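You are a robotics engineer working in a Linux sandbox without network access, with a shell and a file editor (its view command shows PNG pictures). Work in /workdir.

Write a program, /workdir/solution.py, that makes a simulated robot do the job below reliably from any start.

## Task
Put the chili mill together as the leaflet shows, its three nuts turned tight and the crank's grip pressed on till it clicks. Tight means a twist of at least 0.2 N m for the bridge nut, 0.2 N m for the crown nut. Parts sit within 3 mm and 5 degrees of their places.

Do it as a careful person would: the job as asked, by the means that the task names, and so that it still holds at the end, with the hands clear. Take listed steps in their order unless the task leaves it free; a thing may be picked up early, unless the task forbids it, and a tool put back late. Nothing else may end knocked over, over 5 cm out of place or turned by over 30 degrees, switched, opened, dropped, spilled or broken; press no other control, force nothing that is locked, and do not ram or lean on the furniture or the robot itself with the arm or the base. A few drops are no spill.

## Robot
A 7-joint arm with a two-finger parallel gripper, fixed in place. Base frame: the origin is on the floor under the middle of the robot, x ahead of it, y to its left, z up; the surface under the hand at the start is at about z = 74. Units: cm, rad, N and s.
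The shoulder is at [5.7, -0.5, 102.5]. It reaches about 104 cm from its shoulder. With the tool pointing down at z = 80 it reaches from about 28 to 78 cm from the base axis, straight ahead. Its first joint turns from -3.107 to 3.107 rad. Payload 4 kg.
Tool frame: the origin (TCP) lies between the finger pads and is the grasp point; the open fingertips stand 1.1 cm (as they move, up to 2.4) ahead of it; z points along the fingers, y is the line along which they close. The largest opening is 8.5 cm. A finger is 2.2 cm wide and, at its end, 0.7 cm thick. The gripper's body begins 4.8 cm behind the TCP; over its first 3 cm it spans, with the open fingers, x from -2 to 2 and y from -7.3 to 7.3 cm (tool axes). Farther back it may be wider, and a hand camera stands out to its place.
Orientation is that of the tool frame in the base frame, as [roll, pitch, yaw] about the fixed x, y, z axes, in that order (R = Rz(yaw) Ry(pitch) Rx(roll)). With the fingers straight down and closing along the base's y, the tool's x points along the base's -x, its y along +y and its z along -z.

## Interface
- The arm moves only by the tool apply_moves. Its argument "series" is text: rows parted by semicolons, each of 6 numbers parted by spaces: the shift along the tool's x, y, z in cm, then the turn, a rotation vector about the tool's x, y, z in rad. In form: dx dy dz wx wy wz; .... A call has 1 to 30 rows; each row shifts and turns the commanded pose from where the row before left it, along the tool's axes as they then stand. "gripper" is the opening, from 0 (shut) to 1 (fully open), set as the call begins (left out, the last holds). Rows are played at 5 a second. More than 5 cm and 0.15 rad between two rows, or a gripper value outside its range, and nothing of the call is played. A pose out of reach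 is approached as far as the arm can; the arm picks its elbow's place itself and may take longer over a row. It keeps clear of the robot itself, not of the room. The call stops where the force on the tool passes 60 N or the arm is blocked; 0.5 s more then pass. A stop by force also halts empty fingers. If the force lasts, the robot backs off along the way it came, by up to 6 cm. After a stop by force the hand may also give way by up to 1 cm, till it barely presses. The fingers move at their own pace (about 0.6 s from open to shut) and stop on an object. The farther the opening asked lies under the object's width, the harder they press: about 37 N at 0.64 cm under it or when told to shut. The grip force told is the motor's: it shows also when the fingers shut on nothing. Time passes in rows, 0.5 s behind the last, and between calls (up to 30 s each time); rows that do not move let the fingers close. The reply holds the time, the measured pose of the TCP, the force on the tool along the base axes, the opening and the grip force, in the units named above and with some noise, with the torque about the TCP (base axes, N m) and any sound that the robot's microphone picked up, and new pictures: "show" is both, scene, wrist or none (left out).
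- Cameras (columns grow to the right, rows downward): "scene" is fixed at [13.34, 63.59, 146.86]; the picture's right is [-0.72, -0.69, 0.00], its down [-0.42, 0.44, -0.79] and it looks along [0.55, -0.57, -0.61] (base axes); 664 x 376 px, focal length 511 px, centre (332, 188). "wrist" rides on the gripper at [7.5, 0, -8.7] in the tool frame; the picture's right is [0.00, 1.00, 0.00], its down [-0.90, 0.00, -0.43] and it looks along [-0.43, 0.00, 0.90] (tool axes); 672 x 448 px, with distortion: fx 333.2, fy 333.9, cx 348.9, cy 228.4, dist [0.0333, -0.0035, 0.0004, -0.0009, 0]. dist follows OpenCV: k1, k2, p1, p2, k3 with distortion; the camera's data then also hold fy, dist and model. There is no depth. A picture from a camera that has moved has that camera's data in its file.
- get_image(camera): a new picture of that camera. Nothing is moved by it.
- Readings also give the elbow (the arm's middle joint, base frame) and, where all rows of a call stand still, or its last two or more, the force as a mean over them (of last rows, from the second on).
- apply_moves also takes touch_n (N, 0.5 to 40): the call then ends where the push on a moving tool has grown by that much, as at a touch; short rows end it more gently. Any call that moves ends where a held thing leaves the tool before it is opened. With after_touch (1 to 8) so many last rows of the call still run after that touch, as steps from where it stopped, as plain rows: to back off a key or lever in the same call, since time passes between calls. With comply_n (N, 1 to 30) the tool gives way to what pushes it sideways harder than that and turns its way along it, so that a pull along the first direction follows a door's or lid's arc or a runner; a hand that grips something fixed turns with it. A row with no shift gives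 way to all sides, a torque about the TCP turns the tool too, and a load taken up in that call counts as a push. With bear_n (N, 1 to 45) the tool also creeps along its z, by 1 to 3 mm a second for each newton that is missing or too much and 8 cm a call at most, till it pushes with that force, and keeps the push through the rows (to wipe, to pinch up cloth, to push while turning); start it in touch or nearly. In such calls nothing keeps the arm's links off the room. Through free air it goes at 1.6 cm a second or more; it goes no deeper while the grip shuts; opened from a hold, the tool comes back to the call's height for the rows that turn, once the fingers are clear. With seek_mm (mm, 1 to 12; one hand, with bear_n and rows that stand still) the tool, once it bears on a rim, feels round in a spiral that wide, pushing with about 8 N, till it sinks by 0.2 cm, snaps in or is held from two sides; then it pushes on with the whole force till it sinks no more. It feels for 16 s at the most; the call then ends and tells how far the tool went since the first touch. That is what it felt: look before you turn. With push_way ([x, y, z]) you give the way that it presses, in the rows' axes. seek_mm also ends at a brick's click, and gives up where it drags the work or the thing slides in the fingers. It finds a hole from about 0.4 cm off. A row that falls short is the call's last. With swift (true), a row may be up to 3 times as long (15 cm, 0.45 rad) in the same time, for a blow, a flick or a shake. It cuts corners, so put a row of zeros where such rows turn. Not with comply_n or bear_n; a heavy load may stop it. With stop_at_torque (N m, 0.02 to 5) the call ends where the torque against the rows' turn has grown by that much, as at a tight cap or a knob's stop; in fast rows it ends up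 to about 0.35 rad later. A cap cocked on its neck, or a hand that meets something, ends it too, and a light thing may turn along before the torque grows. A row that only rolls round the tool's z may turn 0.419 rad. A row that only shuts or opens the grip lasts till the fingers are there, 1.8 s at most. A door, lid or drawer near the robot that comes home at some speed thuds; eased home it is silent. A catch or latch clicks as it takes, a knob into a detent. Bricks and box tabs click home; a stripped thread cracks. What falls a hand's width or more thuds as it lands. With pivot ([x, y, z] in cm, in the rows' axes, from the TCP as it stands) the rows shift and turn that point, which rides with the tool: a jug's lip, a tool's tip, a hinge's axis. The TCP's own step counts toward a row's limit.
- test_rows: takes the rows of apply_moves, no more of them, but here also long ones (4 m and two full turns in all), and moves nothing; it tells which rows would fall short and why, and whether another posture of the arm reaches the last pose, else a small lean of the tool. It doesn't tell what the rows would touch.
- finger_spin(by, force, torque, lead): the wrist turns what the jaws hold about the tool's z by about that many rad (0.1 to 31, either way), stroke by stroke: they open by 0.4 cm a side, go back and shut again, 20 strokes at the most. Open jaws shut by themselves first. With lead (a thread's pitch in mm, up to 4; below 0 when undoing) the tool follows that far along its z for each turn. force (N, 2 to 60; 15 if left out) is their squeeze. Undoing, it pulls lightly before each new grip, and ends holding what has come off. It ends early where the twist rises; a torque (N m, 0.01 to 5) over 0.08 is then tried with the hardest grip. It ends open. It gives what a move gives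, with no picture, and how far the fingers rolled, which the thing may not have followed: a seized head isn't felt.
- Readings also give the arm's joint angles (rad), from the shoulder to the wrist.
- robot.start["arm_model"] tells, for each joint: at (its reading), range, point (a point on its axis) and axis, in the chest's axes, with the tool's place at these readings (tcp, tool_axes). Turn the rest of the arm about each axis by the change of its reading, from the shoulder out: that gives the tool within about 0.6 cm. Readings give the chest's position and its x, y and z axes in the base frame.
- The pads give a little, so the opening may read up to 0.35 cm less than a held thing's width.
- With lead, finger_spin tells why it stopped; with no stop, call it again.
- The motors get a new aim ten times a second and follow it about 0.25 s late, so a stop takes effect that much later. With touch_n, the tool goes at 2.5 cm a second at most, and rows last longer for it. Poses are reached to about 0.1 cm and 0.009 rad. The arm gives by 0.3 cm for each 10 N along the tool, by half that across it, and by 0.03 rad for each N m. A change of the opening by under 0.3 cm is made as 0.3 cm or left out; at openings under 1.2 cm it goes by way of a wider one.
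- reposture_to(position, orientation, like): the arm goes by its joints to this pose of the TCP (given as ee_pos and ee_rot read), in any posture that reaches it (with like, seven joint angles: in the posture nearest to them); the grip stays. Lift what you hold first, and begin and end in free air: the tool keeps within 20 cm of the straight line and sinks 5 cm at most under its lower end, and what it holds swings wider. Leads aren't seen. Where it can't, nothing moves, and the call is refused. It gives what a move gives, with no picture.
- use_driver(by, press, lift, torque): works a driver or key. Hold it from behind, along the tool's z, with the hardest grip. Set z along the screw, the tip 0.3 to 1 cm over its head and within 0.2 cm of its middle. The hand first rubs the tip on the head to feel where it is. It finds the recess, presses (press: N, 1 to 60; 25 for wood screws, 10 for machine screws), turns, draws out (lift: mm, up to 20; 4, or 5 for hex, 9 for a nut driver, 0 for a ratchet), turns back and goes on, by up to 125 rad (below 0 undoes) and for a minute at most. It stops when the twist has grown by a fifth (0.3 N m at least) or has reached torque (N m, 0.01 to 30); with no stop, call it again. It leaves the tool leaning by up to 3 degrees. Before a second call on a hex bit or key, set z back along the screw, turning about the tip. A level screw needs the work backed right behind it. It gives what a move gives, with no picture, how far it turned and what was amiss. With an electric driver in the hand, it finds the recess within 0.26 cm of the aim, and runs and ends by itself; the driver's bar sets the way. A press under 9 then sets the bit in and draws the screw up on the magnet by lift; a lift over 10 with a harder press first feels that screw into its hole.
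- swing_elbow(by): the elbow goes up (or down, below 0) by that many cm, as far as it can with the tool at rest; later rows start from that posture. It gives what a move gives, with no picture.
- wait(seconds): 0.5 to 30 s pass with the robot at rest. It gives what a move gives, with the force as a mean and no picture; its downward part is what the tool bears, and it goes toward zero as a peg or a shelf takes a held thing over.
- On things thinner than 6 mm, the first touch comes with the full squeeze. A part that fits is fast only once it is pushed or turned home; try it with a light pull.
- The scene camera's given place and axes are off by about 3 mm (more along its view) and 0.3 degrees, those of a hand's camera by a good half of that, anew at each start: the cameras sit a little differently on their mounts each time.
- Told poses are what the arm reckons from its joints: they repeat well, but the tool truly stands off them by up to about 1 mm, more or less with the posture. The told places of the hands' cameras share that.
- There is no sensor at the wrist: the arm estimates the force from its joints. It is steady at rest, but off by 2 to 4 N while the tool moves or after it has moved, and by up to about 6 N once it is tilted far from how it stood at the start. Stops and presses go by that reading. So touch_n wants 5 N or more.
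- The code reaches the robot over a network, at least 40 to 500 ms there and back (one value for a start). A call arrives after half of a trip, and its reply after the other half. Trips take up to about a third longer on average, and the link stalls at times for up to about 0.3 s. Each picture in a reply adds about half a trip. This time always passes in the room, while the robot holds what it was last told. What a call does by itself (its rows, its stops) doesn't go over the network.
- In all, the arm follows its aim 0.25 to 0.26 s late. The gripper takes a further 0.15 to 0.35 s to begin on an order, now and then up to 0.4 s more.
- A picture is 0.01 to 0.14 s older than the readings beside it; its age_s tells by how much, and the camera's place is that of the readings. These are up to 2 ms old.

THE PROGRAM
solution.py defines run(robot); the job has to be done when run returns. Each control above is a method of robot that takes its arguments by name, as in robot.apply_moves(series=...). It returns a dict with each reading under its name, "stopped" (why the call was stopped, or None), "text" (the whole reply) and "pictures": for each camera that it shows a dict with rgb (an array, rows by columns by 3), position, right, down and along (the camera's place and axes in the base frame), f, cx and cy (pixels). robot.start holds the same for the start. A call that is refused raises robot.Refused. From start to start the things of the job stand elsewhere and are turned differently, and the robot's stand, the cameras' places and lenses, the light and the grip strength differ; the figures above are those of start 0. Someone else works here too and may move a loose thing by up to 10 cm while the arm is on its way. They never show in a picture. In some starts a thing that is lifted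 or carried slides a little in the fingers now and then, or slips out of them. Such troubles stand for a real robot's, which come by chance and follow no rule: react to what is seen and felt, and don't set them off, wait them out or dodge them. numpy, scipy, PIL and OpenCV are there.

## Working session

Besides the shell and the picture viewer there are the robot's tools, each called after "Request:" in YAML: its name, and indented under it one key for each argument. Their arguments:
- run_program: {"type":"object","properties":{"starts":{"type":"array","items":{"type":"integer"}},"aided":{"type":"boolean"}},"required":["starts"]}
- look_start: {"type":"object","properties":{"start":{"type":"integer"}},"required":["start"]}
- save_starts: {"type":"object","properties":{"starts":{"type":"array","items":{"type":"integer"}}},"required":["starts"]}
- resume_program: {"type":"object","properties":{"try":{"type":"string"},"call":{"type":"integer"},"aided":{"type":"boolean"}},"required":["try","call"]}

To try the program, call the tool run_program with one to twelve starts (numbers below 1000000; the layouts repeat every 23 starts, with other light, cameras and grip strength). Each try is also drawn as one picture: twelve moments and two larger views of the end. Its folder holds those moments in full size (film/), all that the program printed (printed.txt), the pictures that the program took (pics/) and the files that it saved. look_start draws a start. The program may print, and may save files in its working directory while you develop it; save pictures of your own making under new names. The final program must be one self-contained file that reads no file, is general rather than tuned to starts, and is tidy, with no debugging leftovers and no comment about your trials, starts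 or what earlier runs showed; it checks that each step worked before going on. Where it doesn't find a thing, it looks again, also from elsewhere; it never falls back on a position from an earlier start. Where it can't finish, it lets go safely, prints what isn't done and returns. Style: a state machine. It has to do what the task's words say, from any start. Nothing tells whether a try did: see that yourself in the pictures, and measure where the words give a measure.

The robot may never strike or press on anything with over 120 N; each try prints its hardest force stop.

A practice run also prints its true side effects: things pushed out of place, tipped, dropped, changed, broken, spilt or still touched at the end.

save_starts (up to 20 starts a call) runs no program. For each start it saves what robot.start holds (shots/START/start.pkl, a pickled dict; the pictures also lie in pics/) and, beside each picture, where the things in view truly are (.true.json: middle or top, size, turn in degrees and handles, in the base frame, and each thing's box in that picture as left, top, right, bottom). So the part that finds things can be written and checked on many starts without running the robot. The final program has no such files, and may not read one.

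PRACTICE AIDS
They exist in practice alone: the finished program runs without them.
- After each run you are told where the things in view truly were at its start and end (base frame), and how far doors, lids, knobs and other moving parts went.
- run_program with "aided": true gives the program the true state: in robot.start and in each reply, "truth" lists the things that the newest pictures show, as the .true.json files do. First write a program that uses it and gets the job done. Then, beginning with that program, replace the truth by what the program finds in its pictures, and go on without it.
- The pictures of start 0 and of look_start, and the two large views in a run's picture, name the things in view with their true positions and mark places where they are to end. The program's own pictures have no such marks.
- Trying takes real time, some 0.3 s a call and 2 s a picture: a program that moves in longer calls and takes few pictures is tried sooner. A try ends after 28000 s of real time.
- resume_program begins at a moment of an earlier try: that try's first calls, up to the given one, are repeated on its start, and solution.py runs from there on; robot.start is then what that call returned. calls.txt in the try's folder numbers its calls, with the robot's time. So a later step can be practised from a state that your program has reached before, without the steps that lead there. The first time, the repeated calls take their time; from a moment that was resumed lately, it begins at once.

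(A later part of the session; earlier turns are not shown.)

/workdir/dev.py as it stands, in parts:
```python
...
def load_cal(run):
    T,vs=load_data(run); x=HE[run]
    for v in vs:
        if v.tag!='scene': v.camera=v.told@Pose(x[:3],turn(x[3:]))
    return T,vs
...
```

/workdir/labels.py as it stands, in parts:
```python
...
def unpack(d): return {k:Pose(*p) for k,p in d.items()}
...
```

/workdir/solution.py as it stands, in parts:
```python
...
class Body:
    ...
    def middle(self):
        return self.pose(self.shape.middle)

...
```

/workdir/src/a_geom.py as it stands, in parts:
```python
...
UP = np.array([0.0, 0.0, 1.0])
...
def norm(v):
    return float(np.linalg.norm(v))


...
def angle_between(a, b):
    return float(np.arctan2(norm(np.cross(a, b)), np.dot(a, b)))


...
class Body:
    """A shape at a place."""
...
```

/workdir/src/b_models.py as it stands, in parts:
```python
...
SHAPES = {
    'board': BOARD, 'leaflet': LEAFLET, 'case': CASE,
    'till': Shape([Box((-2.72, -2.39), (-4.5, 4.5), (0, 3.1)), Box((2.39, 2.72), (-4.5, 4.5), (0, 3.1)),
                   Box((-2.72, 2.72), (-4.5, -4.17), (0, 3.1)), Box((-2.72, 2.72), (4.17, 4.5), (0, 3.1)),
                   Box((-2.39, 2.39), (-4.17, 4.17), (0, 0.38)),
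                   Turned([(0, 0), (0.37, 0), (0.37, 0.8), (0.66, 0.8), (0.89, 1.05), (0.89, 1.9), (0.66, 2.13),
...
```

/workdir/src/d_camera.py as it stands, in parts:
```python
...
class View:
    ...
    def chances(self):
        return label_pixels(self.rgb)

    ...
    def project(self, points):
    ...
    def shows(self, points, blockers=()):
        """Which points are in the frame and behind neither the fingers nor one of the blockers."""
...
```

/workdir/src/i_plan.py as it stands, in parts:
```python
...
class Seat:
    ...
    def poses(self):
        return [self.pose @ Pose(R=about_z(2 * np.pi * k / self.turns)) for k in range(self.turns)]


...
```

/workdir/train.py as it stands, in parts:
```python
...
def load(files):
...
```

```bash
cd /workdir; cat src/g_room.py src/h_sight.py src/i_plan.py
```

```text
# ---------------------------------------------------------------- the room and ways through it

class Room:
    """What is known to stand where, and the ways of the hand between those things."""

    def __init__(self, arm):
        self.arm = arm
        self.table = 74.0
        self.bodies = {}

    def others(self, *names):
        return [body for name, body in self.bodies.items() if name not in names]

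    def floor_at(self, point):
        """The height of the board or the table under a point."""
        board = self.bodies['board'].pose
        return self.table + BOARD_THICKNESS * bool((np.abs(board.local(point)[:2]) < BOARD.half[:2]).all())

    def gap(self, points, pose, skip=(), cap=3.0):
        """The least distance from the points, carried by the pose, to the table and to all bodies but those skipped."""
        heights = points @ pose.R[2] + pose.t[2]
        least = min(cap, heights.min() - self.table)
        low, high = points.min(0), points.max(0)
        for body in self.others(*skip):
            middle = pose.local(body.middle)
            if least > 0 and norm(middle - np.clip(middle, low, high)) < body.shape.reach + least:
                under = np.flatnonzero(heights < body.highest + least)
                least = body.shape.least_distance((body.pose.inverse() @ pose)(points[under]), least)
        return float(least)

    def hand_gap(self, pose, opening, skip=(), load=None, cap=3.0):
        """The gap round the hand and its load; the bulkier parts of the hand count as somewhat larger."""
        pads, rest = hand_points(round(opening, 1))
        least = self.gap(pads, pose, skip, cap)
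        if load is not None:
            least = self.gap(load.shape.surface(), pose @ load.pose, skip, least)
        return least if least < 0 else self.gap(rest, pose, skip, least + 0.3) - 0.3

    def within_reach(self, pose):
        """The pose, drawn in or out along the arm until the arm can take it."""
        outward = unit((pose.t - self.arm.shoulder) * (1, 1, 0))
        sign = -1 if norm(pose.t - self.arm.wrist * pose.axis - self.arm.shoulder) > 45 else 1
        for shift in np.arange(0, 30, 1.5):
            moved = pose.shifted(sign * shift * outward)
            if np.isfinite(self.arm.strain(moved)) and np.isfinite(self.arm.strain(moved.shifted(-sign * outward))):
                return moved if shift else pose
        return pose

    def is_free(self, start, path, opening, skip, load, margin):
        """Whether the way keeps its margin; near its two ends it only has to keep the gap that they have."""
        ends = [(end, self.hand_gap(end, opening, skip, load)) for end in (start, path[-1])]
        poses = [p for a, b in zip([start] + path, path) for p in self.arm.between(a, b, 1.5, 0.12)]
        if not all(np.isfinite(self.arm.strain(p)) for p in poses[2:]):
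            return False
        for pose in poses[len(poses) // 2::3] + poses:
            wanted = min([margin] + [gap - 0.12 + 0.12 * norm(pose.t - end.t) for end, gap in ends])
            if self.hand_gap(pose, opening, skip, load, margin + 0.1) < wanted:
                return False
        return True

    def route(self, start, goal, opening, skip=(), load=None, margin=1.8):
        """A free way from start to goal: straight if it can be, else over the things between. None if none."""
        if self.is_free(start, [goal], opening, skip, load, margin):
            return [goal]
        lowest = min(start.t[2], goal.t[2])
        heights = [h for h in self.table + np.array([9, 14, 20, 26, 31, 37]) if h > lowest]
        for height, back, inward in sorted(itertools.product(heights, (0, 5), (0, 12, 24)),
                                           key=lambda c: c[0] + 2 * c[1] + 0.7 * c[2]):
            ends = []
            for end in (start, goal):
                drawn = end.shifted(-back * end.axis)
                rise = max(0.0, height - drawn.t[2])
                ends.append([drawn] * (back > 0) + [self.within_reach(drawn.shifted(UP * rise * s))
                                                    for s in (0.5, 1) if rise > 0 or s == 1])
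            middle = []
            if inward:
                leg = self.arm.between(ends[0][-1], ends[1][-1])
                half = leg[len(leg) // 2]
                middle = [self.within_reach(half.shifted(-inward * unit((half.t - self.arm.shoulder) * (1, 1, 0))))]
            path = ends[0] + middle + ends[1][::-1] + [goal]
            if self.is_free(start, path, opening, skip, load, margin):
                return path
        return None


# ---------------------------------------------------------------- finding things

def find_board(views, table):
    """The board's pose, from the rectangle that best covers the board's pixels; None if there is none."""
    cell = 1.5
    ticks = np.arange(-120, 120.1, cell)
    grid = np.stack([*np.meshgrid(ticks, ticks), np.full((len(ticks),) * 2, table + BOARD_THICKNESS)], -1)
    evidence, seen = 0.0, 0.0
    for view in views:
        u, v = np.moveaxis(np.clip(view.project(grid), 0, view.size - 2).astype(int) // 2, -1, 0)
        shown = view.frames(grid) & (view.screened[v, u] == 0)
        evidence += shown * (view.chance(grid, ('board',)) - 0.6 * view.chance(grid, ('other',)))
        seen += shown
    evidence = evidence / np.maximum(seen, 1)
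    around = grid[:47, :47] - grid[23, 23]
    best = (0.2, None)
    for yaw in np.radians(np.arange(0, 180, 3)):
        kernel = np.clip((BOARD.half - np.abs(around @ about_z(yaw)))[..., :2].min(-1) / cell + 0.5, 0, 1)
        scores = cv2.filter2D(evidence, -1, kernel / kernel.sum(), borderType=cv2.BORDER_CONSTANT)
        if scores.max() > best[0]:
            middle = grid.reshape(-1, 3)[scores.argmax()] - UP * BOARD_THICKNESS
            best = (scores.max(), Pose(middle, about_z(yaw + np.pi * (about_z(yaw)[:, 1] @ middle < 0))))
    return best[1]


class Finder:
    """Tells from pictures where things lie in the room."""

    def __init__(self, room):
        self.room = room

    def spots(self, kind, views, taken):
        """The likeliest places of a thing's middle, best first, leaving out what the taken bodies explain."""
        shape, board = SHAPES[kind], self.room.bodies['board'].pose
        height = self.room.table + 0.6 + {'case': 4.0, 'leaflet': 13.0}.get(kind, shape.half[2])
        full = 2.0 * np.prod(np.sort(shape.half)[1:]) if kind != 'crank' else 8.0
        marks = [(view, patch) for view in views for patch in view.patches(labels_of(kind))
                 if not any(miss(view, patch, body.middle) < body.shape.reach * 0.8 for body in taken)]
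        found = []
        for view, patch in marks:
            spot = view.on_level(patch.ray, height)
            if (np.abs(board.local(spot)[:2]) < BOARD.half[:2] + (40 if kind == 'leaflet' else 28)).all():
                support = {}
                for other, seen in marks:
                    if miss(other, seen, spot) < 0.5 * shape.reach + 0.9:
                        area = seen.area * (other.camera.local(spot)[2] / other.focal[0]) ** 2
                        support[other] = max(support.get(other, 0), min(area / full, 1))
                absent = sum(v.frames(spot, 30) and v not in support for v in views)
                found.append((sum(support.values()) - 0.15 * absent, spot))
        spots = []
        for score, spot in sorted(found, key=lambda f: -f[0]):
            if score > 0.1 and all(norm(spot - other) > shape.reach + 0.6 for other in spots):
                spots.append(spot)
        return spots[:4]

    def outline_poses(self, kind, views, spot):
        """The few distinct poses that fit the thing's outlines best, with their costs."""
        shape, rotations = CASE_BLOCK if kind == 'case' else SHAPES[kind], attitudes(kind)
        tilts = np.arccos(np.clip(rotations[:, 2, 2], -1, 1))
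        standing = {'case': (self.room.table + BOARD_THICKNESS + 0.35, 0.1), 'leaflet': (self.room.table, 0.1)}
        floor, play = standing.get(kind, (self.room.table + 0.9, 0.6))
        for slack in (0.9, 0.0):
            planes = [touching_planes(v, patches, spot) for v in views if (patches := patches_at(v, kind, spot, slack))]
            if not planes:
                return []
            planes = np.vstack(sorted(planes, key=lambda p: p[0, 4] * (1 + 4 * p[:, 5].mean()))[:5])
            origins, costs = fit_outline(shape, rotations, np.r_[planes, [[0, 0, -1, -floor, play, 0]]], spot)
            costs = (costs + 0.7 * (tilts > 0.01) + 0.5 * (tilts > 0.7)) / (4 + (planes[:, 5] == 0).sum())
            spot = origins[costs.argmin()] + rotations[costs.argmin()] @ shape.middle
        poses, left = [], costs < costs.min() + 0.3
        while left.any() and len(poses) < 4:
            k = np.flatnonzero(left)[costs[left].argmin()]
            poses.append((Pose(origins[k], rotations[k]), costs[k]))
            alike = rotations[:, :, 2] @ rotations[k][:, 2] if kind in ROUND else (np.einsum('hij,ij->h', rotations, rotations[k]) - 1) / 2
            left &= (alike < np.cos(0.3)) | ((tilts < 0.01) & (tilts[k] > 0.01) & (kind in ROUND))
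        return poses

    def level(self, kind, pose):
        """The pose made exactly level, or exactly lying, if it is nearly so on the table or the board; else None."""
        shape = SHAPES[kind]
        tilt = angle_between(pose.axis, UP)
        quarter = round(tilt / (np.pi / 2))
        if abs(tilt - quarter * np.pi / 2) * 2 * shape.reach > 0.55 or (quarter == 1 and kind not in ROUND):
            return None
        rotation = swing(pose.axis, (UP, unit(pose.axis * (1, 1, 0)), -UP)[quarter]) @ pose.R
        return Pose(pose(shape.middle) - rotation @ shape.middle, rotation)

    def refine(self, kind, pose, views, blockers, reaches=(6, 4, 2.5, 2)):
        shape = SHAPES[kind]
        if kind == 'leaflet':
            return pose, 0.5
        sway = 0.02 if kind == 'case' else 0.1
        pose, share = fit_edges([Body(shape, pose)], views, [0.3, 0.3, 0.2, sway, sway, 0.1], blockers, reaches)
        level = self.level(kind, pose)
        if level is not None:
            body = Body(shape, level)
            floor = self.room.floor_at(body.middle)
            if abs(body.lowest - floor) < 0.3:
                body = Body(shape, level.shifted(UP * (floor - body.lowest)))
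            level, agreed = fit_edges([body], views, [0.1, 0.1, 0.02, 0, 0, 0.05], blockers, (3, 2))
            if agreed > share - 0.06:
                return level, max(agreed, share) + 0.04
        return pose, share

    def estimate(self, name, views, spot):
        """The pose of the thing near that spot and how sure that is, from 0 to about 1; (None, 0) if it is not there."""
        kind, best = kind_of(name), (None, 0.0)
        blockers = [b for b in self.room.others(name, 'leaflet') if norm(b.middle - spot) < 25 or b.shape is BOARD]
        for pose, cost in self.outline_poses(kind, views, spot):
            middle = pose(SHAPES[kind].middle)
            near = [v for v in views if v.tool and v.frames(pose(SHAPES[kind].corners)).any()]
            near = sorted(near, key=lambda v: norm(v.eye - middle) + 30 * (not v.shows(middle[None])[0]))[:3]
            pose, share = self.refine(kind, pose, near, blockers) if near else (pose, 0.3)
            shown, agreed = likeness(kind, pose, views, blockers)
            merit = share + 0.8 * agreed + 0.25 * telltale(kind, pose, views) - 0.5 * cost
            if agreed > 0.45 and shown > 0.3 and merit > best[1]:
                best = (pose, merit)
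        return best

    def search(self, name, views):
        """Looks for the thing anywhere in the views and enters it in the room. Returns whether it was found."""
        kind = kind_of(name)
        self.room.bodies.pop(name, None)
        twins = [body for other, body in self.room.bodies.items() if kind_of(other) == kind]
        best = (None, 0.45)
        for spot in self.spots(kind, views, twins):
            pose, merit = self.estimate(name, views, spot)
            if merit > best[1] and all(norm(pose(twin.shape.middle) - twin.middle) > 1.2 for twin in twins):
                best = (pose, merit)
            if best[1] > 1.0:
                break
        if best[0] is not None:
            self.room.bodies[name] = Body(SHAPES[kind], best[0])
        return best[0] is not None


# ---------------------------------------------------------------- ways to hold the parts, and where they belong

class Hold:
    """A place for the pads on a part: the stretch they may touch (x and z ranges about the anchor), and its width."""

    def __init__(self, anchor, width, x, z, yaw=0.0, cost=0.0, spins=False, firm=True):
        self.frame = Pose(anchor, about_z(yaw) @ HAND_DOWN)
        self.width, self.cost, self.spins, self.firm = width, cost, spins, firm
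        self.stretch = self.frame([(a, 0, -b) for a in np.linspace(*x, 7) for b in np.linspace(*z, 25)])


def round_hold(radius, low, high, *anchors):
    return [Hold((0, 0, z), 2 * radius, (0, 0), (low - z, high - z), cost=0.2 * k) for k, z in enumerate(anchors)]


HOLDS = {
    'till': [Hold((0, y, 2.2), 5.44, (-1.2, 1.2), (-2.0, 0.8), np.pi / 2, cost) for y, cost in ((-2.2, 0), (-0.4, 0.5))]
    + [Hold((0, 2.2, 2.2), 5.44, (-1.2, 1.2), (-2.0, 0.8), np.pi / 2, 1.0, firm=False)],
    'cone': round_hold(0.95, 2.0, 3.2, 2.7),
    'ring': round_hold(2.6, 0, 2.0, 1.5, 1.0),
    'sleeve': round_hold(0.79, 0, 3.5, 2.5),
    'hopper': [Hold((0, 4.585, 5.3), 0.36, (0, 0), (-0.7, 0.5))],
    'bridge': [Hold((x, 0, 0.4), 2.2, (-1.1, 1.1), (-0.4, 0.4), cost=0.3 * abs(x)) for x in (0, -2.2, 2.2)],
    'nut': round_hold(1.33, 0.4, 1.5, 0.95),
    'washer': round_hold(1.09, 0, 0.5, 0.25),
    'collar': round_hold(1.87, 0, 1.0, 0.5),
    'crank': [Hold((x, 0, 1.3), 1.36, (-1.1, 1.1), (-0.27, 0.3), cost=c) for x, c in ((2.7, 0), (4.0, 0.4), (5.6, 1.2))]
    + [Hold((0, 0, 0.8), 2.12, (0, 0), (-0.8, 0.8), yaw, 1.0, firm=False) for yaw in (-0.6, 0, 0.6)],
    'crown': round_hold(1.29, 0.27, 1.5, 0.9),
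    'grip': round_hold(1.39, 0.25, 3.4, 2.4, 1.9),
    'case': [Hold((0, 0, SPINDLE_TOP - 2), 0.8, (0, 0), (-3, 2))],
}


class Grasp:
    """The tool's pose in a part's frame."""

    def __init__(self, hold, pose, pitch, cost):
        self.hold, self.pose, self.pitch, self.cost = hold, pose, pitch, cost


@functools.lru_cache(None)
def grasps(kind):
    """All grasps of a part in which only the pads touch it, the best first."""
    found = []
    pitches = np.radians([0] + [s * a for a in (8, 16, 24, 32, 40, 48, 56, 70, 90, 110, 125, 135, 145) for s in (1, -1)])
    for hold, pitch, flip in itertools.product(HOLDS[kind], pitches, (0, np.pi)):
        if flip and kind in ROUND and kind != 'hopper':
            continue
        tip, (pads, rest) = tip_reach(hold.width), hand_points(hold.width + 0.15)
        for depth in (1.2, 0.9, 0.7, 0.5, 0.35, 0.15, 0.0, -0.15):
            pose = hold.frame @ Pose(R=about_z(flip) @ turn([0, pitch, 0])) @ Pose(UP * (depth - tip))
            stretch = pose.local(hold.stretch)
            covered = stretch[(np.abs(stretch[:, 0]) < 1.1) & (stretch[:, 2] < tip)]
            span = norm(np.ptp(covered, axis=0)) if len(covered) else 0
            if span < 0.38 or depth < 0.3 < span - 1.7 and abs(pitch) < 0.6:
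                continue
            if SHAPES[kind].distance(pose(pads)).min() > -0.05 and SHAPES[kind].distance(pose(rest)).min() > 0.25:
                cost = hold.cost + 0.9 * abs(pitch) + 1.2 * max(0, 1.1 - span) + 0.4 * abs(depth - 0.7)
                found.append(Grasp(hold, pose, pitch, cost))
    return sorted(found, key=lambda grasp: grasp.cost)


class Seat:
    """Where a part goes: its poses there, the way in, how long that way is, and how early the hand may let go."""

    def __init__(self, pose, entry, way=-UP, early=0.0, screwed=False, turns=1):
        self.pose, self.entry, self.way, self.early = pose, entry, np.array(way, float), early
        self.screwed, self.turns = screwed, turns

    def at(self, frame):
        return Seat(frame @ self.pose, self.entry, frame.R @ self.way, self.early, self.screwed, self.turns)

    @property
    def poses(self):
        return [self.pose @ Pose(R=about_z(2 * np.pi * k / self.turns)) for k in range(self.turns)]


def on_spindle(height, turns=24, yaw=0.0, **options):
    return Seat(Pose(UP * height, about_z(yaw)), SPINDLE_TOP - height, turns=turns, **options)


PIN = about_z(CRANK_ANGLE)[:, 0] * CRANK_THROW
SEATS = {
    'till': Seat(Pose((0, CASE_FRONT + 4.5, APRON_TOP)), 9.2, way=(0, 1, 0), early=6.0),
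    'cone': on_spindle(CASE_TOP, early=2.0),
    'ring': on_spindle(CASE_TOP, early=2.5),
    'sleeve': on_spindle(9.8, early=1.0),
    'hopper': on_spindle(SEAT_TOP, early=0.4),
    'bridge': on_spindle(POST_TOP, turns=2),
    'first nut': Seat(Pose((-POST_X, 0, 14.2)), STUD_TOP - 14.2, screwed=True, turns=24),
    'second nut': Seat(Pose((POST_X, 0, 14.2)), STUD_TOP - 14.2, screwed=True, turns=24),
    'washer': on_spindle(14.2, early=0.3),
    'collar': on_spindle(14.7),
    'crank': on_spindle(15.7, turns=1, yaw=CRANK_ANGLE),
    'crown': on_spindle(17.3, screwed=True),
    'grip': Seat(Pose(PIN + UP * 17.3), PIN_TOP - PIN_FOOT, early=0.5, turns=24),
}
HOVER = 2.6
BACK_OFF = 3.5


class Pick:
    """A grasp with the tool pose and the opening to take it with."""

    def __init__(self, grasp, tool, opening, cost):
        self.grasp, self.tool, self.opening, self.cost = grasp, tool, opening, cost


class Put:
    """The pose of a part in its seat, how far before it the hand lets go, and how far before it the way begins."""

    def __init__(self, pose, early, start, cost):
        self.pose, self.early, self.start, self.cost = pose, early, start, cost


class Planner:
    """Chooses grasps and tool poses that the arm can reach and that keep the hand off everything else."""

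    def __init__(self, room):
        self.room, self.arm = room, room.arm

    def effort(self, *poses):
        return max(self.arm.strain(pose) for pose in poses) + 0.6 * angle_between(poses[0].axis, -UP) ** 2

    def alike(self, name):
        """The poses that a loose part may be taken to have, each with the skew the fingers would turn it by."""
        kind, pose = kind_of(name), self.room.bodies[name].pose
        middle = Pose(SHAPES[kind].middle)
        if kind in ROUND:
            level = np.cross(UP, pose.axis if abs(pose.axis[2]) < 0.995 else pose.t - self.arm.shoulder)
            y = unit(level - pose.axis * (level @ pose.axis))
            pose = Pose(pose.t, np.c_[np.cross(y, pose.axis), y, pose.axis])
        poses = [pose]
        if kind in EITHER_WAY_UP:
            poses = [p for p in (pose, pose @ middle @ Pose(R=HAND_DOWN) @ middle.inverse()) if p.axis[2] > -0.5]
        if kind in ROUND:
            return [(p @ Pose(R=about_z(angle)), np.eye(3)) for p in poses for angle in np.radians(np.arange(0, 360, 15))]
        skews = [np.zeros(3)] + [s * np.array(v) for s in (1, -1) for v in ((0, 0, 0.15), (0, 0, 0.3), (0.1, 0, 0))]
        return [(p, turn(skew)) for p in poses for skew in (skews if kind != 'case' else skews[:1])]

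    def pick(self, name, grasp, limit=np.inf, ignore=()):
        """The best way to take the part with that grasp, if there is one that costs less than the limit."""
        options, hold, best = [], grasp.hold, None
        for pose, skew in self.alike(name):
            tool = pose @ Pose(hold.frame.t, skew) @ Pose(-hold.frame.t) @ grasp.pose
            if tool.axis[2] < -0.4:
                options.append((self.effort(tool, tool.shifted(-BACK_OFF * tool.axis), tool.shifted(3 * UP))
                                + 8 * norm(turn_vector(skew)) + 1.5 * abs(tool.R[2, 1]), tool))
        skip = (name, *ignore)
        for cost, tool in sorted(options, key=lambda option: option[0]):
            if cost >= limit:
                break
            if self.room.hand_gap(tool, hold.width, skip, cap=0.1) < 0.09:
                continue
            for spare, extra in ((2.0, 0), (1.0, 0.5)):
                if cost + extra >= limit:
                    break
                opening = min(FULL_OPENING, hold.width + spare)
                gaps = [self.room.hand_gap(tool.shifted(shift), opening, skip, cap=0.8)
                        for shift in (0 * UP, 0.6 * UP, -1.8 * tool.axis, -BACK_OFF * tool.axis)]
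                total = cost + extra + 2 * (0.7 - min(0.7, *gaps[1:]))
                if min(gaps) > 0.09 and total < limit:
                    best, limit = Pick(grasp, tool, opening, total), total - 0.05
        return best

    def put(self, name, held, width, seat, limit=np.inf, ignore=()):
        """The best way to bring a part to its seat; held is the tool's pose in the part's frame."""
        options, best = [], None
        skip, opening = (name, *ignore), width + 0.8
        for pose in seat.poses:
            tool = pose @ held
            for hover, extra in ((HOVER, 0), (1.2, 0.4)) if seat.way[2] < -0.5 else ((0.5, 0),):
                start = tool.shifted(-seat.way * (seat.entry + hover))
                cost = self.effort(tool.shifted(-seat.way * seat.early), start, start.shifted(0.3 * UP)) + extra
                if np.isfinite(cost):
                    options.append((cost, pose, seat.entry + hover))
                    break
        for cost, pose, start in sorted(options, key=lambda option: option[0]):
            if cost >= limit:
                break
            tool = pose @ held

            def gap(before, rise=0.0):
                there = tool.shifted(-seat.way * before + UP * rise)
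                least = self.room.hand_gap(there, opening, skip, cap=0.6)
                return least if least < 0.09 else self.room.hand_gap(there, width, skip, cap=least)

            price = 0.7 if seat.way[2] < -0.5 else 0.05
            stops = [e for e in np.linspace(0, seat.early, 1 + int(3.5 * min(seat.early, 3))) if cost + price * e < limit]
            if gap(stops[-1]) < 0.09:
                continue
            early = next(e for e in stops if gap(e) >= 0.09)
            least = min([gap(early, 0.5)] + [gap(e, 0.3) for e in np.linspace(start, early, int(start / 1.5) + 1, False)])
            cost += price * early + 2 * (0.5 - min(0.5, least))
            if least > 0.15 and cost < limit:
                best, limit = Put(pose, early, start, cost), cost - 0.05
        return best

    def transfer(self, name, seats, allowed, ignore=()):
        """The best pick after which the part can be put in one of the seats, and that seat; or None."""
        best, limit = None, 9.0
        for grasp in filter(allowed, grasps(kind_of(name))):
            if grasp.cost + 0.15 >= limit:
                break
            pick = self.pick(name, grasp, limit - grasp.cost, ignore)
            for seat in seats if pick else ():
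                put = self.put(name, grasp.pose, grasp.hold.width, seat, limit - grasp.cost - pick.cost, ignore)
                if put:
                    best, limit = (pick, seat), grasp.cost + pick.cost + put.cost
        return best

    def mounting(self, name, ignore=()):
        seat = SEATS[name].at(self.room.bodies['case'].pose)
        return self.transfer(name, [seat], lambda g: g.hold.firm and abs(g.pitch) < (0.01 if seat.screwed else 1.6), ignore)
```

```bash
cd /workdir; cat dev.py tsurvey.py tplan.py collect.py pack.py render.py; python pack.py net2.npz; head -c 300 src/z_weights.py; tail -3 train2.log
```

```text
"development helpers"
import pickle,glob,json,sys,time
from sheet import sheet
for _f in sorted(glob.glob('/workdir/src/*.py')): exec(compile(open(_f).read(),_f,'exec'))
np.set_printoptions(precision=3,suppress=True,linewidth=170)
def load_data(run):
    d=pickle.load(open(f'/workdir/runs/{run}/data.pkl','rb')); vs=[]
    for e in d['D']:
        p=dict(e['pic']); p['rgb']=cv2.imdecode(p['rgb'],-1); v=View(p,e['opening']); v.tag=e['tag']; v.truth=e['truth']; v.p=p; vs.append(v)
    return d['T'],vs
import os
RUNS=sorted([os.path.basename(os.path.dirname(f)) for f in glob.glob('/workdir/runs/0[01]*/data.pkl') if int(f.split('/')[3][:3])<=11],key=lambda r:int(r.split('start')[1]))
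def overlay(v,bodies,s=2,crop=None,blockers=(),col=(0,255,0)):
    px=[v.project(seen_edges(v,b,[o for o in bodies if o is not b]+list(blockers))[0]) for b in bodies]; uv=np.concatenate(px)
    lo=np.zeros(2,int); hi=v.size.copy()
    if crop and len(uv):
        lo=np.maximum(uv.min(0)-12,0).astype(int); hi=np.minimum(uv.max(0)+12,v.size).astype(int); s=crop/max(hi-lo)
    elif crop: s=crop/max(hi)
    im=cv2.resize(v.rgb[lo[1]:hi[1],lo[0]:hi[0],::-1],None,fx=s,fy=s,interpolation=cv2.INTER_CUBIC)
    for p in (uv-lo+0.5)*s-0.5: cv2.circle(im,tuple((p*16).astype(int)),14,col,-1,cv2.LINE_AA,4)
    return im
HE=pickle.load(open('/workdir/he_all.pkl','rb')) if os.path.exists('/workdir/he_all.pkl') else {}
def load_cal(run):
    T,vs=load_data(run); x=HE[run]
    for v in vs:
        if v.tag!='scene': v.camera=v.told@Pose(x[:3],turn(x[3:]))
    return T,vs
def tpose(t,local=(0,0,0)):
    return Pose(t['centre'],about_z(np.radians(t['yaw'])))@Pose(-np.array(local,float))
from labels import *
def perr(kind,p,q):
    sh=SHAPES[kind]; d=norm(p(sh.middle)-q(sh.middle))
    a=angle_between(p.axis,q.axis)
    if kind in EITHER_WAY_UP: a=min(a,np.pi-a)
    if kind not in ROUND:
        b=angle_between(p.R[:,0],q.R[:,0]); a=max(a,min(b,np.pi-b) if kind=='bridge' else b)
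    return d,np.degrees(a)
if __name__=='__main__':
  for r in [RUNS[i] for i in eval(sys.argv[1])]:
    t0=time.time(); T,vs=load_data(r); P=unpack(pickle.load(open(f'runs/{r}/poses.pkl','rb'))[3]); n=int(r.split('start')[1])
    s=pickle.load(open(f'shots/{n}/start.pkl','rb')); first=[View(s['pictures']['scene']),View(s['pictures']['wrist'],8.5)]
    b0=find_board(first,74); c=camera_correction(vs[:6])
    for v in vs[:6]: v.camera=v.told@c
    views=vs[:6]+first[:1]; room=Room(None); b=find_board(vs[:6],74); b,sh=fit_edges([Body(BOARD,b)],vs[:6],[1,1,.3,0,0,.05],reaches=(12,8,4,2)); room.bodies['board']=Body(BOARD,b); F=Finder(room)
    out=[f"board0 {perr('board',b0,P['board'])[0]:.0f}" if b0 else 'NOBOARD','board %.2f %.1f'%perr('board',b,P['board'])]; worst=[0,0]
    for name in ('leaflet','case')+PARTS:
        k=kind_of(name)
        if not F.search(name,views): out.append(name+' MISSING'); continue
        d,a=min(perr(k,room.bodies[name].pose,P[q]) for q in (['nutA','nutB'] if k=='nut' else [k]))
        if d>(0.25 if k!='leaflet' else 1.5) or a>6: out.append(f'{name} {d:.2f} {a:.0f}')
    print(r,f'{time.time()-t0:.1f}s','; '.join(out),flush=True)
from tsurvey import *
class FakeRobot:
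    def __init__(s,n): s.start=pickle.load(open(f'shots/{n}/start.pkl','rb')); s.start.setdefault('text','')
def world(n):
    r=RUNS[n]; P=unpack(pickle.load(open(f'runs/{r}/poses.pkl','rb'))[0]); arm=Arm(FakeRobot(n)); room=Room(arm)
    for k,p in P.items(): room.bodies[{'nutA':'first nut','nutB':'second nut'}.get(k,k)]=Body(SHAPES[kind(k)],p)
    return room
if __name__=='__main__':
  for n in eval(sys.argv[1]):
    room=world(n); pl=Planner(room); out=[]; t0=time.time()
    for name in PARTS:
        t=time.time(); res=pl.mounting(name)
        if res is None: out.append(f'**{name} NONE')
        else:
            pick,seat=res; put=pl.put(name,pick.grasp.pose,pick.grasp.hold.width,seat); c=pick.cost+put.cost+pick.grasp.cost
            if len(sys.argv)>2 or c>2.5: out.append(f'{name} p{np.degrees(pick.grasp.pitch):.0f} c{pick.grasp.cost:.1f}+{pick.cost:.1f}+{put.cost:.1f} e{put.early:.1f}'+(f' t{time.time()-t:.0f}' if time.time()-t>3 else ''))
        room.bodies[name]=Body(SHAPES[kind_of(name)],room.bodies['case'].pose@SEATS[name].pose)
    print(n,f'{time.time()-t0:.0f}s','; '.join(out),flush=True)
import pickle
def run(robot):
    arm=Arm(robot); room=Room(arm); rng=np.random.default_rng(int(abs(robot.start['pictures']['scene']['rgb'][:50].sum()))%100000)
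    T={}; D=[]
    def note(rep):
        for t in rep.get('truth',[]):
            k=t['name']
            if k=='bridge nut':
                k='nutA' if 'nutA' not in T or norm(np.array(T['nutA']['centre'])-t['centre'])<2 else 'nutB'
            T[k]=t
    def shot(cam,tag):
        rep=robot.get_image(camera=cam); note(rep); p=dict(rep['pictures'][cam]); p['rgb']=cv2.imencode('.png',p['rgb'])[1]
        D.append(dict(pic=p,tag=tag,opening=arm.opening if cam=='wrist' else None,truth=rep.get('truth'),pose=arm.pose.t,q=arm.reply['joint angles']))
    note(robot.start)
    ref=T['mill bridge'] if 'mill bridge' in T else T['thrust washer']
    F=Pose(ref['centre'],about_z(np.radians(ref['yaw'])))@Pose((-20.5,-11.5,-2.6) if 'mill bridge' in T else (-26,4.5,-2.2))
    az=arm.bearing(F.t)
    arm.straighten(Pose(np.r_[arm.shoulder[:2],110]+42*about_z(az)[:,0],about_z(az)@HAND_DOWN))
    for x,y in ((-22,-14),(0,-14),(22,-14),(22,6),(0,6),(-22,6)):
        t=F((x,y,0)); p=viewpoint(t,38,arm.bearing(t),np.radians(88 if y>0 else 80)); p=room.within_reach(p)
        if not arm.follow([p],rest=1): print('short',x,y)
        shot('wrist','survey')
    shot('scene','scene')
    for k,t in T.items():
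        if k in('mill board','leaflet'): continue
        s=np.array(t['size'])/2
        if t['tilt']>5: s[:]=max(s) if k not in('mill crank','spice till') else s+[0,0,1]
        room.bodies[k]=Body(Shape([Box(*[(-a,a) for a in s])]),Pose(t['centre'],about_z(np.radians(t['yaw']))))
    room.bodies['board']=Body(Shape([Box((-30,30),(-16,16),(0,2.4))]),F)
    room.bodies['leaflet']=Body(Shape([Box((-55,-8),(0,10),(0,34),at=Pose((0,17.5,0),turn([-.4,0,0])))]),F)
    names=[k for k in T if k not in('mill board','leaflet')]; names+=['mill case']*2+['cone burr','mill crank','crank grip']
    names+=[k for k in T if T[k]['tilt']>20 and k!='crank grip']
    names.sort(key=lambda k:arm.bearing(T[k]['centre']))
    for k in names:
        c=np.array(T[k]['centre'],float); big=k=='mill case'
        for tries in range(300):
            w=rng.choice([8.5,8.5,8.5,rng.uniform(0,6)])
            d=rng.uniform(14,24)+(3 if big else 0)
            p=viewpoint(c+rng.normal(0,1,3)*[1,1,0]+(UP*rng.uniform(-5,8) if big else 0),d,rng.uniform(-3.14,3.14),np.radians(rng.uniform(35,88)),rng.normal(0,.3),rng.uniform(0,.2)+(0.2 if w<8 else 0))
            if arm.strain(p)>0.7 or angle_between(p.axis,-UP)>0.8 or min(room.hand_gap(p,w),room.hand_gap(p,8.5))<2: continue
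            if any(b.hides(c[None],(p@CAMERA_MOUNT).t)[0] for b in room.others(k,'board')): continue
            path=room.route(arm.pose,p,8.5)
            if path: break
        else: print('no view',k); continue
        if not arm.follow(path,rest=2,opening=w): print('short',k,arm.reply['text'])
        shot('wrist',k)
    shot('scene','scene')
    pickle.dump(dict(T=T,D=D),open('data.pkl','wb'))
import sys,numpy as np,zlib,base64
z=np.load(sys.argv[1]); out=b''; LV=int(sys.argv[2]) if len(sys.argv)>2 else 63
for i in range(14):
    W=z[f'arr_{2*i}']; b=z[f'arr_{2*i+1}']; W=W.reshape(-1,W.shape[-1]); s=(np.abs(W).max(0)/(127 if i in(0,13) else LV)+1e-12).astype('<f4')
    out+=s.tobytes()+b.astype('<f4').tobytes()+np.round(W/s).astype(np.int8).tobytes()
t=base64.b85encode(zlib.compress(out,9)).decode()
open('/workdir/src/z_weights.py','w').write('\n\n# ---------------------------------------------------------------- the weights of the network, packed\n\nWEIGHTS = """\n'+'\n'.join(t[i:i+120] for i in range(0,len(t),120))+'\n"""\n'); print(len(t))
"analytic ray casting of the shapes, for training labels"
from dev import *
LI={k:i for i,k in enumerate(LABELS)}; IGN=255
def hit_box(s,o,d,grow=0.0):
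    o=s.at.local(o); d=(d@s.at.R).astype(np.float32); d[np.abs(d)<1e-7]=1e-7
    a=((s.low-grow-o).astype(np.float32))/d; b=((s.high+grow-o).astype(np.float32))/d
    n=np.minimum(a,b).max(1); f=np.maximum(a,b).min(1)
    return np.where((n<f)&(n>0),n,np.inf),None
def hit_turned(s,o,d,grow=0.0):
    o=s.at.local(o); d=d@s.at.R; T=np.full(len(d),np.inf); bore=np.zeros(len(d),bool)
    for (r0,z0),(r1,z1) in zip(s.outline,s.ends):
        if r0==0 and r1==0: continue
        if z0==z1:
            t=(z0-o[2])/np.where(np.abs(d[:,2])<1e-9,1e-9,d[:,2]); r=np.hypot(o[0]+t*d[:,0],o[1]+t*d[:,1]); lo=min(r0,r1); small=0<lo<0.5
            ok=(r<=max(r0,r1))&((r>=lo)|small)&(t>0)&(t<T); T[ok]=t[ok]; bore[ok]=(r<lo)[ok]
        else:
            k=(r1-r0)/(z1-z0); c=r0+k*(o[2]-z0)
            A=d[:,0]**2+d[:,1]**2-(k*d[:,2])**2; B=o[0]*d[:,0]+o[1]*d[:,1]-c*k*d[:,2]; C=o[0]**2+o[1]**2-c*c
            D=B*B-A*C; q=np.sqrt(np.maximum(D,0)); A=np.where(np.abs(A)<1e-9,1e-9,A)
            for t in ((-B-q)/A,(-B+q)/A):
                z=o[2]+t*d[:,2]; ok=(D>0)&(z>=min(z0,z1))&(z<=max(z0,z1))&(t>0)&(t<T); T[ok]=t[ok]; bore[ok]=False
    return T,bore
def all_rays(v):
    w,h=v.size; g=np.stack(np.meshgrid(np.arange(w),np.arange(h)),-1).reshape(-1,2); return v.rays(g)
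def cast(v,rays,items,grow=0.0):
    "items: (name, body). returns label image and depth"
    w,h=v.size; Z=np.full(w*h,np.inf); L=np.zeros(w*h,np.uint8)
    for name,b in items:
        o=b.pose.local(v.eye)
        for s in b.shape.solids:
            c=s.corners.mean(0); rad=np.linalg.norm(s.corners-c,axis=1).max()+0.1+2*grow; off=b.pose(c)-v.eye; dist=norm(off)
            idx=np.flatnonzero(rays@off>np.sqrt(max(dist**2-rad**2,0))) if dist>rad else np.arange(len(rays))
            if not len(idx): continue
            d=rays[idx]@b.pose.R; t,bore=(hit_box if isinstance(s,Box) else hit_turned)(s,o,d,grow)
            lab=np.full(len(idx),LI[s.label or name],np.uint8)
            if bore is not None: lab[bore]=LI['bore']
            fin=np.isfinite(t)
            for x,y,z,r,up in b.shape.bores:
                p=o+d*np.where(fin,t,0)[:,None]; lab[fin&(np.abs(p[:,2]-z)<0.01)&(np.hypot(p[:,0]-x,p[:,1]-y)<r)]=LI['bore']
            k=t<Z[idx]; Z[idx[k]]=t[k]; L[idx[k]]=lab[k]
    return L.reshape(h,w),Z.reshape(h,w)
PAL=np.array([[0,0,0],[120,120,60],[255,255,255],[90,90,140],[120,60,20],[0,200,200],[200,200,255],[255,160,60],[255,255,0],[160,255,160],[130,0,200],[200,150,0],[255,0,0],[0,160,0],[255,150,255],[255,0,130],[150,255,0],[0,90,255],[255,100,0],[0,0,255],[0,255,255]]+[[128,128,128]]*235,np.uint8)
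def show(rgb,L,a=0.35):
    im=(rgb*(1-a)+PAL[L]*a).astype(np.uint8); e=np.zeros(L.shape,bool); e[1:]|=L[1:]!=L[:-1]; e[:,1:]|=L[:,1:]!=L[:,:-1]; im[e]=PAL[L][e]; return im[...,::-1].copy()
113138


# ---------------------------------------------------------------- the weights of the network, packed

WEIGHTS = """
c-j=Ycere6UGMpZmGi1xwR1Z8obJ<sZhG&tHwYrAAjrkQfERrjl`Ht*z0RokI88rdm}{78#4!4dUT{!Q83C2h-5%(MPV@<V;?BEr)v8ssat^cl->S7&t@nMu
zwh_+-Bqi9_NL8`z4x~_KmY41o54pbn}742k8BG6_VDHhfA}q%-}@uKxcLL`29000 3000 0.1402 [94, 95, 81, 86, 88, 70, 49, 86, 58, 69, 83, 73, 94, 91, 68, 85, 82, 65, 88, 90, 69]
29500 3056 0.1427 [94, 95, 89, 87, 87, 71, 52, 89, 76, 64, 78, 69, 93, 87, 77, 78, 82, 62, 90, 90, 66]
30000 3111 0.1383 [95, 95, 90, 88, 86, 71, 51, 88, 69, 67, 77, 66, 93, 89, 68, 79, 82, 68, 85, 90, 67]
```

```bash
cd /workdir; export OPENBLAS_NUM_THREADS=1; (python tsurvey.py "range(0,12)" > ts_a.log 2>&1 &); python tsurvey.py "range(12,23)" > ts_b.log 2>&1; sleep 15; cat ts_a.log ts_b.log
```

```text
010_start0 6.7s board0 1; board 0.21 0.2; leaflet MISSING; sleeve 0.43 10; first nut 0.32 20; second nut 0.45 33; grip 0.21 179
009_start1 6.9s board0 1; board 0.31 0.4; leaflet MISSING; cone 0.07 9; crank 0.28 2; crown 0.25 0; grip 0.26 2
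010_start2 6.1s board0 1; board 0.07 0.1; cone 0.32 8; first nut 0.70 29
010_start3 6.2s board0 0; board 0.15 0.0; till 0.41 175; second nut 0.60 28
010_start4 6.3s board0 1; board 0.16 0.0; first nut 0.44 32; second nut 0.47 32; grip 0.13 15
010_start5 5.6s board0 1; board 0.24 0.2; second nut 0.46 34; grip 0.21 179
010_start6 6.3s board0 0; board 0.14 0.1; second nut 0.41 34; crank 0.17 10
010_start7 6.2s board0 1; board 0.18 0.0; first nut 0.28 26; second nut 0.64 18
009_start8 6.5s board0 1; board 0.14 0.0; case 0.29 0; first nut 0.17 17
010_start9 5.5s board0 1; board 0.21 0.1; till 0.42 0; first nut 0.37 16
010_start10 5.5s board0 1; board 0.13 0.0; leaflet MISSING; first nut 0.32 18; second nut 0.40 42; crown 0.30 0
010_start11 5.7s board0 0; board 0.16 0.3; second nut 0.46 37
010_start12 6.8s board0 1; board 0.14 0.2; till 0.35 5; first nut 0.34 37; second nut 1.05 28; crank 0.29 3; crown 0.27 180
010_start13 6.1s board0 0; board 0.19 0.1; second nut 0.53 18
011_start14 7.4s board0 1; board 0.18 0.1; first nut 0.14 12; second nut 0.20 16; grip 0.32 1
011_start15 6.8s board0 1; board 0.19 0.0; first nut 0.32 38
011_start16 6.1s board0 1; board 0.14 0.0; first nut 0.15 16
011_start17 5.8s board0 0; board 0.15 0.0; first nut 0.54 34; second nut 0.39 36
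011_start18 5.7s board0 0; board 0.22 0.1; leaflet MISSING; grip 0.49 1
011_start19 6.0s board0 1; board 0.10 0.2; hopper 0.46 0; second nut 0.46 68; crank 0.54 5; grip 0.30 3
011_start20 6.1s board0 1; board 0.11 0.0; leaflet MISSING; till 0.17 180; collar 0.71 0; crank 0.68 9; grip 0.15 179
011_start21 6.5s board0 1; board 0.24 0.0; second nut MISSING
011_start22 5.4s board0 1; board 0.15 0.0; first nut 0.41 0; grip 0.14 179
```

View /workdir/start0/pics/000_scene.png

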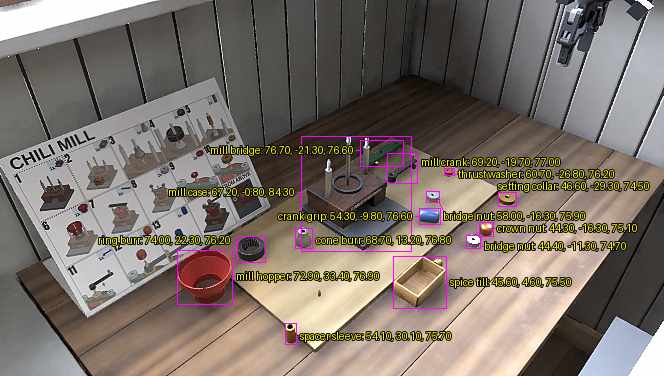

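```bash
cd /workdir; export OPENBLAS_NUM_THREADS=1; cat labels.py sheet.py; cat > t3.py <<'E'
from tsurvey import *
ims=[]
for n in (0,4,5,19,21):
    r=RUNS[n]; T,vs=load_cal(r); P=unpack(pickle.load(open(f'runs/{r}/poses.pkl','rb'))[3])
    for q in ('nutA','nutB'):
        b=Body(SHAPES['nut'],P[q]); print(n,q,T[q]['tilt'],np.degrees(angle_between(P[q].axis,UP)))
        near=sorted([v for v in vs[:6] if v.shows(b.middle[None])[0]],key=lambda v:norm(v.eye-b.middle))[:2]
        near+= [v for v in vs if v.tag==q][:1]
        for v in near:
            c=v.project(b.middle).astype(int); h=int(3*333/norm(v.eye-b.middle))
            lab=cv2.resize(v.chances,None,fx=2,fy=2).argmax(-1) if False else np.kron(v.chances.argmax(-1),np.ones((2,2),int))
            sl=np.s_[max(c[1]-h,0):c[1]+h,max(c[0]-h,0):c[0]+h]
            a=cv2.resize(v.rgb[sl][...,::-1],(130,130),interpolation=cv2.INTER_CUBIC); l=cv2.resize(PAL[lab[sl]][...,::-1],(130,130),interpolation=cv2.INTER_NEAREST)
            ims.append(np.hstack([a,l]))
while len(ims)%5: ims.append(np.zeros_like(ims[0]))
cv2.imwrite('v/a.png',np.vstack([np.hstack(ims[i:i+5]) for i in range(0,len(ims),5)]))
E
python t3.py
```

```text
from poses import *
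_s=pickle.load(open('shots/0/start.pkl','rb')); AM=_s['arm_model']; CH=np.array(_s['chest position'])
def fk(q):
    P=Pose(CH); pts=[]
    for a,p,ax,at in zip(q,AM['point'],AM['axis'],AM['at']):
        pts.append(P(p)); R=turn(np.array(ax)*(a-at)); P=P@Pose(np.array(p)-R@np.array(p),R)
    return pts,P(AM['tcp'])
def capsules(v,q):
    pts,tcp=fk(q); chain=[np.array([5.7,0,70.]),pts[1],pts[3],pts[5],tcp]; w,h=v.size; inner=np.zeros((h,w),np.uint8); outer=inner.copy()
    for n,(a,b) in enumerate(zip(chain,chain[1:])):
        for s in np.linspace(0,1,30):
            p=a+s*(b-a); z=v.camera.local(p)[2]
            if z<10: continue
            u=tuple(v.project(p).astype(int)); hand=n==3 and s>0.35
            cv2.circle(outer,u,int(v.focal[0]*(11 if hand else 7.5)/z),1,-1)
            if not(n==3 and s>0.75): cv2.circle(inner,u,int(v.focal[0]*2.5/z),1,-1)
    return inner>0,outer>0
def label(v,poses,q=None,refine=True):
    items=[(kind(k),Body(ALL[kind(k)],p)) for k,p in poses.items()]
    if v.tool is None:
        big=[b for k,b in items if k in('board','case','hopper','bridge','till','ring')]; c=big[0].pose
        p,sc=fit_edges(big,[v],[.5,.5,.5,.004,.004,.004],reaches=(8,5,3,2)); v.camera=c@p.inverse()@v.camera
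    elif refine:
        new=[]
        for k,b in items:
            if k not in('leaflet',) and v.frames(b.pose(b.shape.corners)).any():
                p,sc=fit_edges([b],[v],[.03 if k!='grip' else .08]*2+[.02,0,0,0],[o for n,o in items if o is not b and n not in('board','leaflet')],reaches=(3,2)); b=Body(b.shape,p)
            new.append((k,b))
        items=new
    rays=all_rays(v); L,Z=cast(v,rays,items)
    if 'leaflet' in poses:
        L2,Z2=cast(v,rays,[('leaflet',Body(Shape([Box((-20.9,20.9),(-9.55+13.4*f,9.55-5.7*f),(0,26.5*f)) for f in np.linspace(.03,.97,20)]),poses['leaflet']))]); L[Z2<Z]=LI['leaflet']
    k3=lambda n:cv2.getStructuringElement(cv2.MORPH_ELLIPSE,(2*n+1,2*n+1))
    lf=(L==LI['leaflet']).astype(np.uint8); n=5 if v.tool is None else 8
    L[(cv2.dilate(lf,k3(n))>0)&(cv2.erode(lf,k3(2))==0)&((L==0)|(lf>0))]=IGN
    if v.tool is None:
        inner,outer=capsules(v,q); L[outer&(L!=0)]=IGN; L[inner]=0
    else:
        pads,links=fingers(v.opening)
        _,Zp=cast(v,rays,[('other',Body(pads,v.tool))]); _,Zl=cast(v,rays,[('other',Body(links,v.tool))])
        mp=(Zp<Z+0.1).astype(np.uint8); ml=(Zl<Z).astype(np.uint8)
        L[((cv2.dilate(mp,k3(2))|cv2.dilate(ml,k3(12)))>0)&(L!=0)]=IGN; L[(cv2.erode(mp,k3(2))|cv2.erode(ml|mp,k3(14)))>0]=0
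    return L
def unpack(d): return {k:Pose(*p) for k,p in d.items()}
if __name__=='__main__':
    os.makedirs('train',exist_ok=True)
    for r in RUNS[int(sys.argv[1])::2]:
        T,vs=load_cal(r); P=pickle.load(open(f'runs/{r}/poses.pkl','rb')); D=pickle.load(open(f'runs/{r}/data.pkl','rb'))['D']; out=[]
        for v,p,e in zip(vs,P,D): out.append((cv2.imencode('.png',v.rgb)[1],cv2.imencode('.png',label(v,unpack(p),e['q']))[1],v.tag))
        n=int(r.split('start')[1])
        for m in (n,n+23,n+46):
            if os.path.exists(f'shots/{m}/start.pkl'):
                s=pickle.load(open(f'shots/{m}/start.pkl','rb')); v=View(s['pictures']['scene'])
                out.append((cv2.imencode('.png',v.rgb)[1],cv2.imencode('.png',label(v,unpack(P[0]),s['joint angles']))[1],'scene'))
                v=View(s['pictures']['wrist'],8.5)
                if m==n: v.camera=v.told@Pose(HE[r][:3],turn(HE[r][3:]))
                out.append((cv2.imencode('.png',v.rgb)[1],cv2.imencode('.png',label(v,unpack(P[0])))[1],'start'))
        pickle.dump(out,open(f'train/{r}.pkl','wb')); print(r,len(out),flush=True)
import sys,cv2,numpy as np
def sheet(files,out,cols,scale=1,labels=None):
    ims=[cv2.imread(f) if isinstance(f,str) else f for f in files]
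    h=max(i.shape[0] for i in ims);w=max(i.shape[1] for i in ims)
    rows=(len(ims)+cols-1)//cols
    S=np.zeros((rows*h,cols*w,3),np.uint8)
    for k,i in enumerate(ims):
        i=i.copy()
        if labels: cv2.putText(i,str(labels[k]),(4,18),0,0.6,(0,255,255),2)
        S[k//cols*h:k//cols*h+i.shape[0],k%cols*w:k%cols*w+i.shape[1]]=i
    if scale!=1:S=cv2.resize(S,None,fx=scale,fy=scale,interpolation=cv2.INTER_AREA if scale<1 else cv2.INTER_CUBIC)
    cv2.imwrite(out,S)
0 nutA 0 7.144036055674609e-08
0 nutB 0 2.66105120331053e-07
4 nutA 0 1.7442755981072884e-07
4 nutB 0 2.0711147153686382e-07
5 nutA 0 3.84981766952996e-07
5 nutB 0 2.913501098606282e-07
19 nutA 0 2.6703868482741167e-07
19 nutB 0 2.689756530305433e-07
21 nutA 0 3.0096026449440913e-07
21 nutB 26 25.647553256904807
```

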